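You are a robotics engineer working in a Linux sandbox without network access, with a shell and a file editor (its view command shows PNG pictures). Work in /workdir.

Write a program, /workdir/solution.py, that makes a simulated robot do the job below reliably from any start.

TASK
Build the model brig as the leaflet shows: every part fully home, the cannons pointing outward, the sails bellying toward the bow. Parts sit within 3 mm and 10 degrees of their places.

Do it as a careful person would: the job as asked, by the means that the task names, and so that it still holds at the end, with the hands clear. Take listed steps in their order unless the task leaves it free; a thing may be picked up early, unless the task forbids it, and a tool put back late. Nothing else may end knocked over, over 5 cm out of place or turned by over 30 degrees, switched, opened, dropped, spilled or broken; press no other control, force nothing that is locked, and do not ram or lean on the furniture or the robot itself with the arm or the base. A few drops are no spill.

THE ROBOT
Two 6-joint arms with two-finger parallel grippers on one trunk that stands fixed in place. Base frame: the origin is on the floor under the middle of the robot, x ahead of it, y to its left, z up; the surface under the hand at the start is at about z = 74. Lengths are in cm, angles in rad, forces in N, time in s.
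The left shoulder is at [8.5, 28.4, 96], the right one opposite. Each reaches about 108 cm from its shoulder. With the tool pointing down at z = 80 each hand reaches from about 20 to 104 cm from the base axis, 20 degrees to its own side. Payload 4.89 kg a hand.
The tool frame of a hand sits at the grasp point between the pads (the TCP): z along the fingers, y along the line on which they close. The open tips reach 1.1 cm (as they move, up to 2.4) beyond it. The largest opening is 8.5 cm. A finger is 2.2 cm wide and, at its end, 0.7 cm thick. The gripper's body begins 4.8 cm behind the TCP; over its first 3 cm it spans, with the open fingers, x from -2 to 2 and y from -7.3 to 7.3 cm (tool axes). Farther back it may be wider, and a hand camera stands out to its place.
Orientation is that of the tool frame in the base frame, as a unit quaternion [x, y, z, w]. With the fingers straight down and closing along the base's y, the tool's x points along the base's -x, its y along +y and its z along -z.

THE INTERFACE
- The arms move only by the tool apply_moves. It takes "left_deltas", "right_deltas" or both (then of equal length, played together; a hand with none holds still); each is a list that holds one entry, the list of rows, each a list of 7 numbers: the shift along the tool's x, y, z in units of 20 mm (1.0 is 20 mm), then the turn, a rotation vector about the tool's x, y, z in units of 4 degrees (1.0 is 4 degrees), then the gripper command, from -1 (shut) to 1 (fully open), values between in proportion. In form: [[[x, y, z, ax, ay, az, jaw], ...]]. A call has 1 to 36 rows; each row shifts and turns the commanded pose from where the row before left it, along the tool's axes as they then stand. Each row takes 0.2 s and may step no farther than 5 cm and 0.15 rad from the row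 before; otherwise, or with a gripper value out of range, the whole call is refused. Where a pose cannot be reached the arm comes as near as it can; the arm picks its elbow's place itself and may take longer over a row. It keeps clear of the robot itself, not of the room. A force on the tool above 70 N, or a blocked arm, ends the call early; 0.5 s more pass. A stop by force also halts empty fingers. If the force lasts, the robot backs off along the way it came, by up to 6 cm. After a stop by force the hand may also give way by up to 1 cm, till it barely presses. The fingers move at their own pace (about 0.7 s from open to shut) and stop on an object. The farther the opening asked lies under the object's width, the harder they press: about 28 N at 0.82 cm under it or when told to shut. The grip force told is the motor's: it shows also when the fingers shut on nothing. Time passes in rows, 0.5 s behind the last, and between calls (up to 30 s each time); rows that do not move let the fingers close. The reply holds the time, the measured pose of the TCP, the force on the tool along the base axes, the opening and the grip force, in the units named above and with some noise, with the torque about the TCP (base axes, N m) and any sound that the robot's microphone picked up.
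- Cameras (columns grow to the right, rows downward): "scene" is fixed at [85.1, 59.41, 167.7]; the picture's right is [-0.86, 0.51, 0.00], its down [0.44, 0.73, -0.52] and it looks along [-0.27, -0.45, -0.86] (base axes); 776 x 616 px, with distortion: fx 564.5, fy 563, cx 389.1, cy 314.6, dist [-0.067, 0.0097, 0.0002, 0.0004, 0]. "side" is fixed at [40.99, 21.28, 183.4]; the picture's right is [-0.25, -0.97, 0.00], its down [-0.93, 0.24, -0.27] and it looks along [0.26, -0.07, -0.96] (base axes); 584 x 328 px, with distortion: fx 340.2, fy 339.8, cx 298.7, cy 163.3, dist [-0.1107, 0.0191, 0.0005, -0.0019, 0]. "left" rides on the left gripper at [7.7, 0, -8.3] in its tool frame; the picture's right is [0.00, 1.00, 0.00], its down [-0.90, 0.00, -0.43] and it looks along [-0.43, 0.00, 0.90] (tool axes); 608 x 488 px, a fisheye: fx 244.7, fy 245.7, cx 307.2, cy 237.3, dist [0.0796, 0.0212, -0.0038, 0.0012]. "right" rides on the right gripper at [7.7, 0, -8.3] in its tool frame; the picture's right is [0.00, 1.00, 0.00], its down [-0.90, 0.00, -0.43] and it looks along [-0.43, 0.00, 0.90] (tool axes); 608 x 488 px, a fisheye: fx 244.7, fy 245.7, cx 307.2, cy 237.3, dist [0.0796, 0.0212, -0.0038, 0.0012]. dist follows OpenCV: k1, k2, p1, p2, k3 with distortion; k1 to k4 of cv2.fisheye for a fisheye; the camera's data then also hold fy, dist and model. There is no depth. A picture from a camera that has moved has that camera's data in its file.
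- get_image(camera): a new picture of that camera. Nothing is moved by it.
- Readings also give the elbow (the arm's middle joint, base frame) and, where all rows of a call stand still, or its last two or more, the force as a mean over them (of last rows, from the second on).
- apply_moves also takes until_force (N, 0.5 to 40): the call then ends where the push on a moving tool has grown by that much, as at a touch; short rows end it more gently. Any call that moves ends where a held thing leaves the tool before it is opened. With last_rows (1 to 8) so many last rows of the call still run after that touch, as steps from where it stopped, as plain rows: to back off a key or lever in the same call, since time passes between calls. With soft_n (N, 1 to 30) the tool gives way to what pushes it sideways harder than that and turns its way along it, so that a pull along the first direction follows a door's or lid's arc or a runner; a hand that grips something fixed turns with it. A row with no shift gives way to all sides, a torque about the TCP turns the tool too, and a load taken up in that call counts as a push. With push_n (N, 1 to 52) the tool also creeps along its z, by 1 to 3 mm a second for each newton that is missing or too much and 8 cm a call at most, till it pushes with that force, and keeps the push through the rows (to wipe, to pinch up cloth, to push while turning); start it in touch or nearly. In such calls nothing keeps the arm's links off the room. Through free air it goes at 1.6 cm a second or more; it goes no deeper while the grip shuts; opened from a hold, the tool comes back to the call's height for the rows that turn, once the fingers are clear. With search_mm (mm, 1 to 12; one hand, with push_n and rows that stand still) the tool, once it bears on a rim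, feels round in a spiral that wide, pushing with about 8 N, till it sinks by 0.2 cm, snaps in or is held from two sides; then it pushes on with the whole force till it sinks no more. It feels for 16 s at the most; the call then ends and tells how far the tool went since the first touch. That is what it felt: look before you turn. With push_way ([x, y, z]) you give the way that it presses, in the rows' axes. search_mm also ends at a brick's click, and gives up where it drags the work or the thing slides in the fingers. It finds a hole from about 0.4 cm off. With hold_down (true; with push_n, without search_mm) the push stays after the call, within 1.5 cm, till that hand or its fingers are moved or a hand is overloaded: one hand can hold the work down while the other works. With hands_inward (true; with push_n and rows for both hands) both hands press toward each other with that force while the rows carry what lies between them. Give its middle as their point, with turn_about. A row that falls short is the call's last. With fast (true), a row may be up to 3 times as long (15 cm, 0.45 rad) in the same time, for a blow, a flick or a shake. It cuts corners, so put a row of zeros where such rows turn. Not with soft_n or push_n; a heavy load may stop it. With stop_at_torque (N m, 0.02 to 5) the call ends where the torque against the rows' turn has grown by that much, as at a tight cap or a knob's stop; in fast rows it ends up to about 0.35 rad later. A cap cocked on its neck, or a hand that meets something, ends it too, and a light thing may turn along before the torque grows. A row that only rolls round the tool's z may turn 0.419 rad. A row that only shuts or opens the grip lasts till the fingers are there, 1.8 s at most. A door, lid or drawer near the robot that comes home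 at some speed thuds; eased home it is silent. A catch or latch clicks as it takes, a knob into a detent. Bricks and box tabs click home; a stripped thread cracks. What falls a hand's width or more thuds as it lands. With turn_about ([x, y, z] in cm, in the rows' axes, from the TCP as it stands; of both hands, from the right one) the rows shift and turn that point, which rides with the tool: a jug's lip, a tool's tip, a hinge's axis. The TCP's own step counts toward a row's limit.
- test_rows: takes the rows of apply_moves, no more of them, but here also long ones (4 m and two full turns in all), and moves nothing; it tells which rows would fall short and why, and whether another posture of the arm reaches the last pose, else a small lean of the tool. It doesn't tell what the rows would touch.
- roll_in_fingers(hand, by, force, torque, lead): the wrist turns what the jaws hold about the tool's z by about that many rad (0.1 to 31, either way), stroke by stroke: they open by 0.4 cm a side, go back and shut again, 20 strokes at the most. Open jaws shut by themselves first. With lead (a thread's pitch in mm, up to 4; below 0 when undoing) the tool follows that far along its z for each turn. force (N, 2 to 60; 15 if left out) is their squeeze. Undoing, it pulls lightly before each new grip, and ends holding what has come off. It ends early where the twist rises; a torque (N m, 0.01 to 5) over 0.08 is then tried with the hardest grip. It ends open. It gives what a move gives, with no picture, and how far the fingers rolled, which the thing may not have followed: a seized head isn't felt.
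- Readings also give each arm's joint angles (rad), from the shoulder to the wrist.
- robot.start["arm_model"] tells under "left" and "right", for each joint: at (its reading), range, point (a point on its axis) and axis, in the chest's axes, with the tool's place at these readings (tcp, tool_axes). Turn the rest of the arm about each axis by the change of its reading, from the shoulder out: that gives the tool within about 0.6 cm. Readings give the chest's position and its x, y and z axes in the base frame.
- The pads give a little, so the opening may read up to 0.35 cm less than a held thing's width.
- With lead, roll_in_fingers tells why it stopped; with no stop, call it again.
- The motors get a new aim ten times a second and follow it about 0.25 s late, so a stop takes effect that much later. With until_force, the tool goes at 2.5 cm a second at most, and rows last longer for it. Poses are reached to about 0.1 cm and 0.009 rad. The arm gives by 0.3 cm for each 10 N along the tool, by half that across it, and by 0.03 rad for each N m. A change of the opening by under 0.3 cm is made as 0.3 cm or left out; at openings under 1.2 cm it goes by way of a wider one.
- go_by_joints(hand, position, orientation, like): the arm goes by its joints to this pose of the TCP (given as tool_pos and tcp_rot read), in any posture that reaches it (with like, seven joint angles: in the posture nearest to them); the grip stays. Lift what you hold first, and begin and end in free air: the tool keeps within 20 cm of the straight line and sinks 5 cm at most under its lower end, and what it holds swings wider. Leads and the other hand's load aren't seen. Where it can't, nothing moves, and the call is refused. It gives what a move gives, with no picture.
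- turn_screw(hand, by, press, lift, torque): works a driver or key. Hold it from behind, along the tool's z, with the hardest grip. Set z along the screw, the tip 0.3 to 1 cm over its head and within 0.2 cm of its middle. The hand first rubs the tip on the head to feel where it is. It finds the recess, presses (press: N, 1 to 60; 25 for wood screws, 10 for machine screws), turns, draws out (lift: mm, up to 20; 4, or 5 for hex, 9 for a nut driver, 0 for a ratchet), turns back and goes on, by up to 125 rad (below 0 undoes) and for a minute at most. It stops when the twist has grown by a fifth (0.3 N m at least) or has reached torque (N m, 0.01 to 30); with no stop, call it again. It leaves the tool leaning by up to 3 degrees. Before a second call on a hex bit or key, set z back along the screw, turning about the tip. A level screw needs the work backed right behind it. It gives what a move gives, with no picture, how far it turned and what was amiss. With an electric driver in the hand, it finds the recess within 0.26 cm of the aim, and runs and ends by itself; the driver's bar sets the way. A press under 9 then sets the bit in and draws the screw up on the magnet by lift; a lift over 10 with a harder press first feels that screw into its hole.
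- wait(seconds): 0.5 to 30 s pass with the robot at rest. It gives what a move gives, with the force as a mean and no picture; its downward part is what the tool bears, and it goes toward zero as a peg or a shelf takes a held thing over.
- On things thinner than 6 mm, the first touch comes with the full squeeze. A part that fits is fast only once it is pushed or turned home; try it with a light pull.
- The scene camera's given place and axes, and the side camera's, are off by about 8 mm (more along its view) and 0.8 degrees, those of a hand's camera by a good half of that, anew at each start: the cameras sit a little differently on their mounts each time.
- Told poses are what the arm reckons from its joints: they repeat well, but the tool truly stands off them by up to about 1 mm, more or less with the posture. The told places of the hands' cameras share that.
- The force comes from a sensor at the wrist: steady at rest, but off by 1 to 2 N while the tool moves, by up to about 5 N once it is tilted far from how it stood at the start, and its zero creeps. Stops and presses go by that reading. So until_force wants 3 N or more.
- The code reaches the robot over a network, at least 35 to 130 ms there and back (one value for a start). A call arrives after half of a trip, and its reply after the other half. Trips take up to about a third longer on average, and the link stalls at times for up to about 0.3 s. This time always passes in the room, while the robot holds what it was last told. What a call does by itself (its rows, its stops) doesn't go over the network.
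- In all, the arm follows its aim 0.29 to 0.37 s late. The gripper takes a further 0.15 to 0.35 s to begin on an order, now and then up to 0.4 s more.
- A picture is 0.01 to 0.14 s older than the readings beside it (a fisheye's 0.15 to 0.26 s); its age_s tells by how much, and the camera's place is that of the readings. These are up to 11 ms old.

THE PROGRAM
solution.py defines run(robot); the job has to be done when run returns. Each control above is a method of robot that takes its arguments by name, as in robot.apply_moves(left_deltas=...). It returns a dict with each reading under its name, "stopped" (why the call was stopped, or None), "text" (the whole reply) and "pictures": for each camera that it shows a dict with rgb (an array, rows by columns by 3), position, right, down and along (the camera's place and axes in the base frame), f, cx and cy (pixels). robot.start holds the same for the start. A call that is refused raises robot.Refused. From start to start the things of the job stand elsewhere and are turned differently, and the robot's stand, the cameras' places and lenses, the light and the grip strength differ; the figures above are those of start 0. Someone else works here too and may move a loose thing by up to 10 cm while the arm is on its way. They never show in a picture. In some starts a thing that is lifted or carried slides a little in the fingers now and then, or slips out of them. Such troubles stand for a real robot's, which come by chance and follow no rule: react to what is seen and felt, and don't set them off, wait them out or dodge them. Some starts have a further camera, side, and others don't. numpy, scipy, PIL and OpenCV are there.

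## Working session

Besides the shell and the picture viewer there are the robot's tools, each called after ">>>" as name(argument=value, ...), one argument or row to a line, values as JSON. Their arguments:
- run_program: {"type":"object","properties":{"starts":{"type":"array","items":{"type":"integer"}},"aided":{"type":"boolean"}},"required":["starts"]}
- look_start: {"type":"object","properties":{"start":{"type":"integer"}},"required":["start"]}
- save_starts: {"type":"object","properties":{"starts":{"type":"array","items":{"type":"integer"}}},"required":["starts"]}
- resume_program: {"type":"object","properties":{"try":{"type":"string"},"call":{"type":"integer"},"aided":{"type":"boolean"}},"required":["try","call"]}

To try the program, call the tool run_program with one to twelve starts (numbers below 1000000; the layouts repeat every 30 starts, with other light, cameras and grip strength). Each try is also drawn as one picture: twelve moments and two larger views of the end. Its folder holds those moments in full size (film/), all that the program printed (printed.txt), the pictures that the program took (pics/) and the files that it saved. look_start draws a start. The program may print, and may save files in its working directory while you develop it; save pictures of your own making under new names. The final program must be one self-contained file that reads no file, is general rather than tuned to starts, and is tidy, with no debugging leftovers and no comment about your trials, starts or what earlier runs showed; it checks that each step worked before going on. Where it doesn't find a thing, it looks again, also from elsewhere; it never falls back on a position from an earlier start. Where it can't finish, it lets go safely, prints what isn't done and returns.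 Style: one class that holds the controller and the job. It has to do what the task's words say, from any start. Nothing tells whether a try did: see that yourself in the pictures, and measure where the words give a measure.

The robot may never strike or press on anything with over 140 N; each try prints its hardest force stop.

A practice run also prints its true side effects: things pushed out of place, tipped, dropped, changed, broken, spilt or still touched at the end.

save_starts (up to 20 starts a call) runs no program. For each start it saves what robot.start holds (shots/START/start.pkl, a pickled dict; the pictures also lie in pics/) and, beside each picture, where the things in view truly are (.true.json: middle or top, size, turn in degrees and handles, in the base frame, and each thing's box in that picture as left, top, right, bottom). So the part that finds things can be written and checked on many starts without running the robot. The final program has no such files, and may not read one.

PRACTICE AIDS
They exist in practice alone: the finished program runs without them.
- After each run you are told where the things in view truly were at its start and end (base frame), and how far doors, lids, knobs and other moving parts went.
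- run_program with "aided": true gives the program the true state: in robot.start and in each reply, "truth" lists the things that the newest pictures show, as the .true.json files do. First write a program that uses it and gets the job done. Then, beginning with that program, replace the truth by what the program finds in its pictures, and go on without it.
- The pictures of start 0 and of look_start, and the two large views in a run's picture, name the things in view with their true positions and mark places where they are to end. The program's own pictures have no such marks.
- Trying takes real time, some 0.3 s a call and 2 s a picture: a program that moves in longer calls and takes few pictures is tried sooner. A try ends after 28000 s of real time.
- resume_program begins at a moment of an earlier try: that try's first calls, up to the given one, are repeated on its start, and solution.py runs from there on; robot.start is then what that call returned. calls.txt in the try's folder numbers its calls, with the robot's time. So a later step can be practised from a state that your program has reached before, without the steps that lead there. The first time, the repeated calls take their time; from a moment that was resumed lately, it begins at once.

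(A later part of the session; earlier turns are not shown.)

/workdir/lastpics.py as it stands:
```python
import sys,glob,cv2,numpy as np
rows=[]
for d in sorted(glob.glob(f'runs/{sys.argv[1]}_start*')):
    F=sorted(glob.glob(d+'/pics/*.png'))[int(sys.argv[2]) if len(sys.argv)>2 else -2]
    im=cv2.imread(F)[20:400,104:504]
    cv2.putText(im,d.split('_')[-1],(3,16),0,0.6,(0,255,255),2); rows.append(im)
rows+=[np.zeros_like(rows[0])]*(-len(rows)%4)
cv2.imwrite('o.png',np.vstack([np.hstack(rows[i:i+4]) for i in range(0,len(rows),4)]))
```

>>> run_program(
  starts=[181,182,183,184,185,186,187,188,189,190],
)

```text
start 181: the program ran to its end; ended at 874 s after 426 calls; force stops 0; side effects: none; picture: runs/046_start181/film.png
truly, at the start (base frame, cm): ship cannon middle [44.0, 24.7, 76.1], turned 111.0 degrees; ship cannon middle [43.8, -4.4, 76.1], turned -17.0 degrees; ship cannon middle [56.1, 13.7, 76.1], turned 97.0 degrees; ship cannon middle [55.4, 7.8, 76.1], turned -178.0 degrees; deck house middle [53.7, -3.6, 76.7], turned -61.0 degrees; ship boat middle [51.5, 6.5, 76.0], turned -84.0 degrees; ship helm middle [54.5, -10.7, 76.8], turned -110.0 degrees; thick mast middle [71.0, -22.0, 80.9], turned -90.0 degrees; wide sail middle [68.0, 46.2, 78.9], turned -90.0 degrees; topmast middle [46.7, -27.6, 79.5], turned 122.0 degrees; narrow sail middle [52.0, 46.2, 79.1], turned -90.0 degrees; pennant middle [66.9, -20.4, 76.8], turned 126.0 degrees; thick mast middle [71.0, -29.0, 80.9], turned -90.0 degrees; wide sail middle [68.0, 38.7, 78.9], turned -90.0 degrees; topmast middle [60.0, -33.7, 79.5], turned 150.0 degrees; narrow sail middle [52.0, 38.7, 79.1], turned -90.0 degrees
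truly, at the end (base frame, cm): ship cannon middle [68.7, 6.0, 82.9], turned 91.0 degrees; ship cannon middle [61.3, 6.0, 82.9], turned -90.0 degrees; ship cannon middle [68.7, 14.5, 82.9], turned 90.0 degrees; ship cannon middle [61.3, 14.5, 82.9], turned -90.0 degrees; deck house middle [65.0, 23.3, 83.5], turned 90.0 degrees; ship boat middle [65.0, 10.2, 82.8], turned -90.0 degrees; ship helm middle [65.1, 28.4, 83.6], turned -90.0 degrees; thick mast middle [65.0, 18.3, 86.1], turned -90.0 degrees; wide sail middle [65.0, 17.5, 88.0], turned -90.0 degrees; topmast middle [65.1, 1.4, 95.6], turned 90.0 degrees; narrow sail middle [65.0, 17.4, 96.4], turned -90.0 degrees; pennant middle [65.0, 16.8, 101.0], turned -90.0 degrees; thick mast middle [65.0, 1.5, 86.1], turned -90.0 degrees; wide sail middle [65.0, 0.6, 88.0], turned -90.0 degrees; topmast middle [65.0, 18.3, 95.6], turned -180.0 degrees; narrow sail middle [65.1, 0.5, 96.4], turned -90.0 degrees
The brig is built.

start 182: the program ran to its end; ended at 823 s after 391 calls; force stops 0; side effects: none; picture: runs/046_start182/film.png
truly, at the start (base frame, cm): ship cannon middle [64.2, 36.5, 76.1], turned -153.0 degrees; ship cannon middle [49.1, 19.0, 76.1], turned 118.0 degrees; ship cannon middle [55.6, 6.4, 76.1], turned 118.0 degrees; ship cannon middle [58.2, 0.6, 76.1], turned -144.0 degrees; deck house middle [50.4, -25.1, 76.7], turned -126.0 degrees; ship boat middle [57.1, -10.8, 76.0], turned 87.0 degrees; ship helm middle [53.7, -17.0, 76.8], turned 130.0 degrees; thick mast middle [76.0, -37.0, 80.9], turned -90.0 degrees; wide sail middle [73.0, 31.2, 78.9], turned -90.0 degrees; topmast middle [81.4, -44.9, 79.5], turned 157.0 degrees; narrow sail middle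 [57.0, 31.2, 79.1], turned -90.0 degrees; pennant middle [53.2, -44.8, 76.8], turned -177.0 degrees; thick mast middle [76.0, -44.0, 80.9], turned -90.0 degrees; wide sail middle [73.0, 23.7, 78.9], turned -90.0 degrees; topmast middle [80.0, -31.0, 79.5], turned 75.0 degrees; narrow sail middle [57.0, 23.7, 79.1], turned -90.0 degrees
truly, at the end (base frame, cm): ship cannon middle [66.4, -9.0, 82.9], turned -90.0 degrees; ship cannon middle [73.7, -0.5, 82.9], turned 90.0 degrees; ship cannon middle [73.7, -9.0, 82.9], turned 90.0 degrees; ship cannon middle [66.3, -0.5, 82.9], turned -90.0 degrees; deck house middle [70.0, 8.3, 83.5], turned -90.0 degrees; ship boat middle [70.0, -4.8, 82.8], turned 90.0 degrees; ship helm middle [70.0, 13.4, 83.6], turned 90.0 degrees; thick mast middle [70.0, -13.5, 86.1], turned -90.0 degrees; wide sail middle [70.0, -14.4, 88.0], turned -90.0 degrees; topmast middle [70.0, 3.2, 95.6], turned 180.0 degrees; narrow sail middle [70.0, 2.4, 96.4], turned -90.0 degrees; pennant middle [70.0, 1.9, 101.0], turned -90.0 degrees; thick mast middle [70.0, 3.3, 86.1], turned -90.0 degrees; wide sail middle [70.1, 2.4, 88.0], turned -90.0 degrees; topmast middle [70.1, -13.6, 95.6], turned 90.0 degrees; narrow sail middle [70.0, -14.5, 96.4], turned -90.0 degrees
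The brig is built.

start 183: the program ran to its end; ended at 893 s after 431 calls; force stops 0; side effects: none; picture: runs/046_start183/film.png
truly, at the start (base frame, cm): ship cannon middle [57.1, 25.9, 75.3], turned 89.0 degrees; ship cannon middle [61.2, 11.1, 76.1], turned -80.0 degrees; ship cannon middle [65.7, 20.0, 76.1], turned -88.0 degrees; ship cannon middle [71.8, 13.1, 76.1], turned -2.0 degrees; deck house middle [59.3, 3.2, 76.7], turned -114.0 degrees; ship boat middle [71.4, 5.9, 76.0], turned -72.0 degrees; ship helm middle [69.7, -6.7, 76.8], turned -97.0 degrees; thick mast middle [86.0, -22.0, 80.9], turned -90.0 degrees; wide sail middle [83.0, 46.2, 78.9], turned -90.0 degrees; topmast middle [61.3, -22.6, 79.5], turned 127.0 degrees; narrow sail middle [67.0, 46.2, 79.1], turned -90.0 degrees; pennant middle [67.4, -32.5, 76.8], turned -88.0 degrees; thick mast middle [86.0, -29.0, 80.9], turned -90.0 degrees; wide sail middle [83.0, 38.7, 78.9], turned -90.0 degrees; topmast middle [74.3, -32.9, 79.5], turned -80.0 degrees; narrow sail middle [67.0, 38.7, 79.1], turned -90.0 degrees
truly, at the end (base frame, cm): ship cannon middle [83.7, 14.6, 82.9], turned 91.0 degrees; ship cannon middle [76.3, 6.0, 82.9], turned -90.0 degrees; ship cannon middle [76.3, 14.6, 82.9], turned -90.0 degrees; ship cannon middle [83.7, 6.0, 82.9], turned 90.0 degrees; deck house middle [80.0, 23.3, 83.5], turned -90.0 degrees; ship boat middle [80.0, 10.3, 82.8], turned 90.0 degrees; ship helm middle [80.0, 28.4, 83.6], turned -91.0 degrees; thick mast middle [80.0, 18.3, 86.1], turned -90.0 degrees; wide sail middle [80.0, 17.4, 88.0], turned -90.0 degrees; topmast middle [80.0, 18.3, 95.5], turned -180.0 degrees; narrow sail middle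 [80.0, 17.4, 96.4], turned -90.0 degrees; pennant middle [80.0, 0.1, 101.0], turned -90.0 degrees; thick mast middle [80.0, 1.5, 86.1], turned -90.0 degrees; wide sail middle [80.0, 0.7, 88.0], turned -90.0 degrees; topmast middle [80.0, 1.5, 95.5], turned -90.0 degrees; narrow sail middle [80.0, 0.7, 96.4], turned -90.0 degrees
The brig is built.

start 184: the program ran to its end; ended at 887 s after 433 calls; force stops 0; side effects: none; picture: runs/046_start184/film.png
truly, at the start (base frame, cm): ship cannon middle [46.9, 32.2, 75.3], turned 180.0 degrees; ship cannon middle [48.9, 11.8, 76.1], turned -102.0 degrees; ship cannon middle [55.7, 15.0, 76.1], turned -88.0 degrees; ship cannon middle [59.6, 11.6, 76.1], turned 82.0 degrees; deck house middle [51.7, -6.6, 76.7], turned 14.0 degrees; ship boat middle [55.4, 0.5, 76.0], turned -160.0 degrees; ship helm middle [57.1, -11.5, 76.8], turned -93.0 degrees; thick mast middle [76.0, -27.0, 80.9], turned -90.0 degrees; wide sail middle [73.0, 41.2, 78.9], turned -90.0 degrees; topmast middle [89.6, -27.7, 75.0], turned -93.0 degrees; narrow sail middle [57.0, 41.2, 79.1], turned -90.0 degrees; pennant middle [52.3, -36.5, 76.8], turned 108.0 degrees; thick mast middle [76.0, -34.0, 80.9], turned -90.0 degrees; wide sail middle [73.0, 33.7, 78.9], turned -90.0 degrees; topmast middle [63.7, -32.0, 79.5], turned -19.0 degrees; narrow sail middle [57.0, 33.7, 79.1], turned -90.0 degrees
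truly, at the end (base frame, cm): ship cannon middle [73.7, 1.0, 82.9], turned 90.0 degrees; ship cannon middle [66.3, 1.0, 82.9], turned -90.0 degrees; ship cannon middle [66.3, 9.5, 82.9], turned -90.0 degrees; ship cannon middle [73.7, 9.5, 82.9], turned 90.0 degrees; deck house middle [70.0, 18.3, 83.5], turned -90.0 degrees; ship boat middle [70.0, 5.3, 82.8], turned 90.0 degrees; ship helm middle [70.0, 23.4, 83.6], turned -90.0 degrees; thick mast middle [70.0, 13.3, 86.1], turned -90.0 degrees; wide sail middle [70.0, 12.4, 88.0], turned -90.0 degrees; topmast middle [70.0, 13.2, 95.6], turned -90.0 degrees; narrow sail middle [70.0, 12.4, 96.4], turned -90.0 degrees; pennant middle [70.0, -5.0, 101.0], turned -90.0 degrees; thick mast middle [70.0, -3.5, 86.1], turned -90.0 degrees; wide sail middle [70.0, -4.4, 88.0], turned -90.0 degrees; topmast middle [70.0, -3.6, 95.6], turned 0.0 degrees; narrow sail middle [70.1, -4.4, 96.4], turned -90.0 degrees
The brig is built.

start 185: the program ran to its end; ended at 882 s after 430 calls; force stops 0; side effects: none; picture: runs/046_start185/film.png
truly, at the start (base frame, cm): ship cannon middle [41.6, 9.5, 75.3], turned -169.0 degrees; ship cannon middle [45.1, 3.3, 76.1], turned -29.0 degrees; ship cannon middle [50.7, 5.0, 76.1], turned -88.0 degrees; ship cannon middle [55.9, 1.5, 76.1], turned -6.0 degrees; deck house middle [45.7, -25.3, 76.7], turned -11.0 degrees; ship boat middle [52.0, -11.3, 76.0], turned 177.0 degrees; ship helm middle [51.4, -52.9, 74.9], turned -103.0 degrees; thick mast middle [71.0, -37.0, 80.9], turned -90.0 degrees; wide sail middle [68.0, 31.2, 78.9], turned -90.0 degrees; topmast middle [47.8, -47.3, 79.5], turned -143.0 degrees; narrow sail middle [52.0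, 31.2, 79.1], turned -90.0 degrees; pennant middle [49.9, -33.9, 76.8], turned -166.0 degrees; thick mast middle [71.0, -44.0, 80.9], turned -90.0 degrees; wide sail middle [68.0, 23.7, 78.9], turned -90.0 degrees; topmast middle [59.2, -43.0, 79.5], turned -144.0 degrees; narrow sail middle [52.0, 23.7, 79.1], turned -90.0 degrees
truly, at the end (base frame, cm): ship cannon middle [68.7, -9.0, 82.9], turned 90.0 degrees; ship cannon middle [61.3, -9.0, 82.9], turned -89.0 degrees; ship cannon middle [61.3, -0.5, 82.9], turned -90.0 degrees; ship cannon middle [68.7, -0.5, 82.9], turned 90.0 degrees; deck house middle [65.0, 8.3, 83.5], turned 90.0 degrees; ship boat middle [65.0, -4.8, 82.8], turned -90.0 degrees; ship helm middle [65.0, 13.4, 83.6], turned 90.0 degrees; thick mast middle [65.0, -13.5, 86.1], turned -90.0 degrees; wide sail middle [65.0, -14.4, 88.0], turned -90.0 degrees; topmast middle [65.0, -13.6, 95.6], turned -180.0 degrees; narrow sail middle [65.1, 2.4, 96.4], turned -90.0 degrees; pennant middle [65.0, -15.0, 101.0], turned -90.0 degrees; thick mast middle [65.0, 3.3, 86.1], turned -90.0 degrees; wide sail middle [65.0, 2.4, 88.0], turned -90.0 degrees; topmast middle [65.0, 3.2, 95.6], turned -90.0 degrees; narrow sail middle [65.1, -14.4, 96.4], turned -90.0 degrees
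The brig is built.

start 186: the program ran to its end; ended at 892 s after 435 calls; force stops 0; side effects: none; picture: runs/046_start186/film.png
truly, at the start (base frame, cm): ship cannon middle [59.9, 12.2, 76.1], turned -20.0 degrees; ship cannon middle [60.4, -20.6, 76.1], turned 122.0 degrees; ship cannon middle [66.1, -5.7, 76.1], turned -131.0 degrees; ship cannon middle [60.7, -0.6, 76.1], turned -81.0 degrees; deck house middle [53.8, -19.8, 76.7], turned 116.0 degrees; ship boat middle [65.9, 4.2, 76.0], turned -75.0 degrees; ship helm middle [65.7, -21.3, 76.8], turned 126.0 degrees; thick mast middle [81.0, -37.0, 80.9], turned -90.0 degrees; wide sail middle [78.0, 31.2, 78.9], turned -90.0 degrees; topmast middle [69.0, -42.1, 79.5], turned -136.0 degrees; narrow sail middle [62.0, 31.2, 79.1], turned -90.0 degrees; pennant middle [77.1, -33.6, 76.8], turned -85.0 degrees; thick mast middle [81.0, -44.0, 80.9], turned -90.0 degrees; wide sail middle [78.0, 23.7, 78.9], turned -90.0 degrees; topmast middle [86.1, -44.6, 79.5], turned 3.0 degrees; narrow sail middle [62.0, 23.7, 79.1], turned -90.0 degrees
truly, at the end (base frame, cm): ship cannon middle [71.3, -8.9, 82.9], turned -90.0 degrees; ship cannon middle [78.7, -8.9, 82.9], turned 90.0 degrees; ship cannon middle [78.7, -0.5, 82.9], turned 90.0 degrees; ship cannon middle [71.4, -0.4, 82.9], turned -90.0 degrees; deck house middle [75.1, 8.3, 83.5], turned 90.0 degrees; ship boat middle [75.1, -4.8, 82.8], turned 90.0 degrees; ship helm middle [75.0, 13.5, 83.6], turned 90.0 degrees; thick mast middle [75.0, -13.5, 86.1], turned -90.0 degrees; wide sail middle [75.0, 2.4, 88.0], turned -90.0 degrees; topmast middle [75.1, -13.5, 95.6], turned -90.0 degrees; narrow sail middle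 [75.1, 2.4, 96.4], turned -90.0 degrees; pennant middle [75.1, 1.8, 101.0], turned -90.0 degrees; thick mast middle [75.0, 3.3, 86.1], turned -90.0 degrees; wide sail middle [75.1, -14.4, 88.0], turned -90.0 degrees; topmast middle [75.1, 3.2, 95.6], turned 0.0 degrees; narrow sail middle [75.1, -14.4, 96.4], turned -90.0 degrees
The brig is built.

start 187: the program ran to its end; ended at 865 s after 437 calls; force stops 0; side effects: none; picture: runs/046_start187/film.png
truly, at the start (base frame, cm): ship cannon middle [48.7, 27.9, 76.1], turned 39.0 degrees; ship cannon middle [51.9, 16.7, 76.1], turned -88.0 degrees; ship cannon middle [55.3, 2.0, 76.1], turned -29.0 degrees; ship cannon middle [61.2, 14.7, 76.1], turned -180.0 degrees; deck house middle [52.6, -9.6, 76.7], turned -140.0 degrees; ship boat middle [61.6, 2.6, 76.0], turned -96.0 degrees; ship helm middle [51.4, -3.4, 76.8], turned 91.0 degrees; thick mast middle [76.0, -27.0, 80.9], turned -90.0 degrees; wide sail middle [73.0, 41.2, 78.9], turned -90.0 degrees; topmast middle [49.5, -28.9, 79.5], turned -18.0 degrees; narrow sail middle [57.0, 41.2, 79.1], turned -90.0 degrees; pennant middle [71.0, -38.4, 76.8], turned 8.0 degrees; thick mast middle [76.0, -34.0, 80.9], turned -90.0 degrees; wide sail middle [73.0, 33.7, 78.9], turned -90.0 degrees; topmast middle [54.9, -35.7, 79.5], turned -4.0 degrees; narrow sail middle [57.0, 33.7, 79.1], turned -90.0 degrees
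truly, at the end (base frame, cm): ship cannon middle [73.7, 9.5, 82.9], turned 90.0 degrees; ship cannon middle [66.3, 1.0, 82.9], turned -90.0 degrees; ship cannon middle [66.3, 9.5, 82.9], turned -90.0 degrees; ship cannon middle [73.7, 1.0, 82.9], turned 90.0 degrees; deck house middle [70.0, 18.3, 83.5], turned 90.0 degrees; ship boat middle [70.0, 5.3, 82.8], turned 90.0 degrees; ship helm middle [70.0, 23.4, 83.6], turned 90.0 degrees; thick mast middle [70.0, 13.3, 86.1], turned -90.0 degrees; wide sail middle [70.1, 12.4, 88.0], turned -90.0 degrees; topmast middle [70.1, 13.2, 95.6], turned 0.0 degrees; narrow sail middle [70.1, 12.3, 96.4], turned -89.0 degrees; pennant middle [70.0, 11.8, 101.0], turned -90.0 degrees; thick mast middle [70.0, -3.5, 86.1], turned -90.0 degrees; wide sail middle [70.0, -4.4, 88.0], turned -90.0 degrees; topmast middle [70.1, -3.6, 95.5], turned 0.0 degrees; narrow sail middle [70.0, -4.5, 96.4], turned -90.0 degrees
The brig is built.

start 188: the program ran to its end; ended at 786 s after 399 calls; force stops 0; side effects: none; picture: runs/046_start188/film.png
truly, at the start (base frame, cm): ship cannon middle [50.3, 31.8, 76.1], turned -113.0 degrees; ship cannon middle [49.9, 21.2, 76.1], turned -71.0 degrees; ship cannon middle [59.9, 20.6, 76.1], turned -57.0 degrees; ship cannon middle [55.7, 14.4, 76.1], turned -81.0 degrees; deck house middle [54.6, -1.9, 76.7], turned 42.0 degrees; ship boat middle [56.4, 10.2, 76.0], turned -166.0 degrees; ship helm middle [52.2, -13.5, 76.8], turned -118.0 degrees; thick mast middle [76.0, -22.0, 80.9], turned -90.0 degrees; wide sail middle [73.0, 46.2, 78.9], turned -90.0 degrees; topmast middle [58.9, -30.9, 79.5], turned 110.0 degrees; narrow sail middle [57.0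, 46.2, 79.1], turned -90.0 degrees; pennant middle [62.9, -20.5, 76.8], turned 127.0 degrees; thick mast middle [76.0, -29.0, 80.9], turned -90.0 degrees; wide sail middle [73.0, 38.7, 78.9], turned -90.0 degrees; topmast middle [52.6, -24.2, 79.5], turned -153.0 degrees; narrow sail middle [57.0, 38.7, 79.1], turned -90.0 degrees
truly, at the end (base frame, cm): ship cannon middle [66.3, 6.0, 82.9], turned -90.0 degrees; ship cannon middle [66.3, 14.5, 82.9], turned -90.0 degrees; ship cannon middle [73.7, 6.0, 82.9], turned 90.0 degrees; ship cannon middle [73.7, 14.5, 82.9], turned 90.0 degrees; deck house middle [70.0, 23.3, 83.5], turned -90.0 degrees; ship boat middle [70.0, 10.2, 82.8], turned 90.0 degrees; ship helm middle [70.0, 28.4, 83.6], turned -90.0 degrees; thick mast middle [70.0, 18.3, 86.1], turned -90.0 degrees; wide sail middle [70.0, 17.4, 88.0], turned -90.0 degrees; topmast middle [70.0, 18.2, 95.6], turned 180.0 degrees; narrow sail middle [70.0, 17.3, 96.4], turned -90.0 degrees; pennant middle [70.0, 16.8, 101.0], turned -90.0 degrees; thick mast middle [70.0, 1.5, 86.1], turned -90.0 degrees; wide sail middle [70.0, 0.6, 88.0], turned -90.0 degrees; topmast middle [70.0, 1.4, 95.5], turned -180.0 degrees; narrow sail middle [70.0, 0.6, 96.4], turned -90.0 degrees
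The brig is built.

start 189: the program ran to its end; ended at 948 s after 455 calls; force stops 0; side effects: none; picture: runs/046_start189/film.png
truly, at the start (base frame, cm): ship cannon middle [57.6, 22.0, 76.1], turned -72.0 degrees; ship cannon middle [67.9, -12.3, 76.1], turned -23.0 degrees; ship cannon middle [72.3, 9.3, 76.1], turned -173.0 degrees; ship cannon middle [71.1, 3.0, 76.1], turned 36.0 degrees; deck house middle [58.6, -9.9, 76.7], turned 82.0 degrees; ship boat middle [66.5, -3.5, 76.0], turned -84.0 degrees; ship helm middle [67.8, 13.0, 76.8], turned -2.0 degrees; thick mast middle [86.0, -32.0, 80.9], turned -90.0 degrees; wide sail middle [83.0, 36.2, 78.9], turned -90.0 degrees; topmast middle [89.0, -43.9, 79.5], turned -25.0 degrees; narrow sail middle [67.0, 36.2, 79.1], turned -90.0 degrees; pennant middle [73.5, -43.2, 76.8], turned -171.0 degrees; thick mast middle [86.0, -39.0, 80.9], turned -90.0 degrees; wide sail middle [83.0, 28.7, 78.9], turned -90.0 degrees; topmast middle [90.5, -34.0, 79.5], turned -179.0 degrees; narrow sail middle [67.0, 28.7, 79.1], turned -90.0 degrees
truly, at the end (base frame, cm): ship cannon middle [76.3, 4.5, 82.9], turned -89.0 degrees; ship cannon middle [76.3, -4.0, 82.9], turned -90.0 degrees; ship cannon middle [83.7, -4.0, 82.9], turned 90.0 degrees; ship cannon middle [83.7, 4.5, 82.9], turned 90.0 degrees; deck house middle [80.0, 13.3, 83.5], turned 90.0 degrees; ship boat middle [80.0, 0.3, 82.8], turned -90.0 degrees; ship helm middle [80.0, 18.4, 83.6], turned 90.0 degrees; thick mast middle [80.0, 8.3, 86.1], turned -90.0 degrees; wide sail middle [80.0, 7.4, 88.0], turned -90.0 degrees; topmast middle [80.0, -8.5, 95.6], turned 0.0 degrees; narrow sail middle [80.0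, 7.4, 96.4], turned -90.0 degrees; pennant middle [80.1, -9.9, 101.0], turned -90.0 degrees; thick mast middle [80.0, -8.5, 86.1], turned -90.0 degrees; wide sail middle [80.0, -9.4, 88.0], turned -90.0 degrees; topmast middle [80.0, 8.3, 95.5], turned 180.0 degrees; narrow sail middle [80.0, -9.4, 96.4], turned -90.0 degrees
The brig is built.

start 190: the program ran to its end; ended at 887 s after 431 calls; force stops 0; side effects: none; picture: runs/046_start190/film.png
truly, at the start (base frame, cm): ship cannon middle [43.6, 53.7, 76.1], turned 136.0 degrees; ship cannon middle [37.8, 23.5, 76.1], turned -43.0 degrees; ship cannon middle [45.7, 20.0, 76.1], turned -88.0 degrees; ship cannon middle [50.9, 8.2, 76.1], turned 43.0 degrees; deck house middle [40.3, -1.1, 76.7], turned 30.0 degrees; ship boat middle [48.8, 1.8, 76.0], turned 84.0 degrees; ship helm middle [38.5, -7.4, 76.8], turned 117.0 degrees; thick mast middle [66.0, -22.0, 80.9], turned -90.0 degrees; wide sail middle [63.0, 46.2, 78.9], turned -90.0 degrees; topmast middle [43.9, -27.2, 79.5], turned -125.0 degrees; narrow sail middle [47.0, 46.2, 79.1], turned -90.0 degrees; pennant middle [72.5, -18.8, 76.8], turned 48.0 degrees; thick mast middle [66.0, -29.0, 80.9], turned -90.0 degrees; wide sail middle [63.0, 38.7, 78.9], turned -90.0 degrees; topmast middle [61.1, -23.8, 79.5], turned 108.0 degrees; narrow sail middle [47.0, 38.7, 79.1], turned -90.0 degrees
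truly, at the end (base frame, cm): ship cannon middle [63.7, 6.0, 82.9], turned 90.0 degrees; ship cannon middle [63.7, 14.5, 82.9], turned 90.0 degrees; ship cannon middle [56.3, 6.0, 82.9], turned -90.0 degrees; ship cannon middle [56.3, 14.5, 82.9], turned -90.0 degrees; deck house middle [60.0, 23.3, 83.5], turned -90.0 degrees; ship boat middle [60.0, 10.2, 82.8], turned 90.0 degrees; ship helm middle [60.0, 28.4, 83.6], turned -90.0 degrees; thick mast middle [60.0, 18.3, 86.1], turned -90.0 degrees; wide sail middle [60.0, 17.4, 88.0], turned -90.0 degrees; topmast middle [60.1, 18.2, 95.6], turned -90.0 degrees; narrow sail middle [60.1, 17.4, 96.4], turned -90.0 degrees; pennant middle [60.1, 0.0, 101.0], turned -90.0 degrees; thick mast middle [60.0, 1.5, 86.1], turned -90.0 degrees; wide sail middle [60.0, 0.6, 88.0], turned -90.0 degrees; topmast middle [60.0, 1.4, 95.6], turned 90.0 degrees; narrow sail middle [60.1, 0.6, 96.4], turned -90.0 degrees
The brig is built.
```

```bash
cd /workdir; cmp solution.py old/final16.py && echo same; python3 lastpics.py 046 -2
```

```text
same
```

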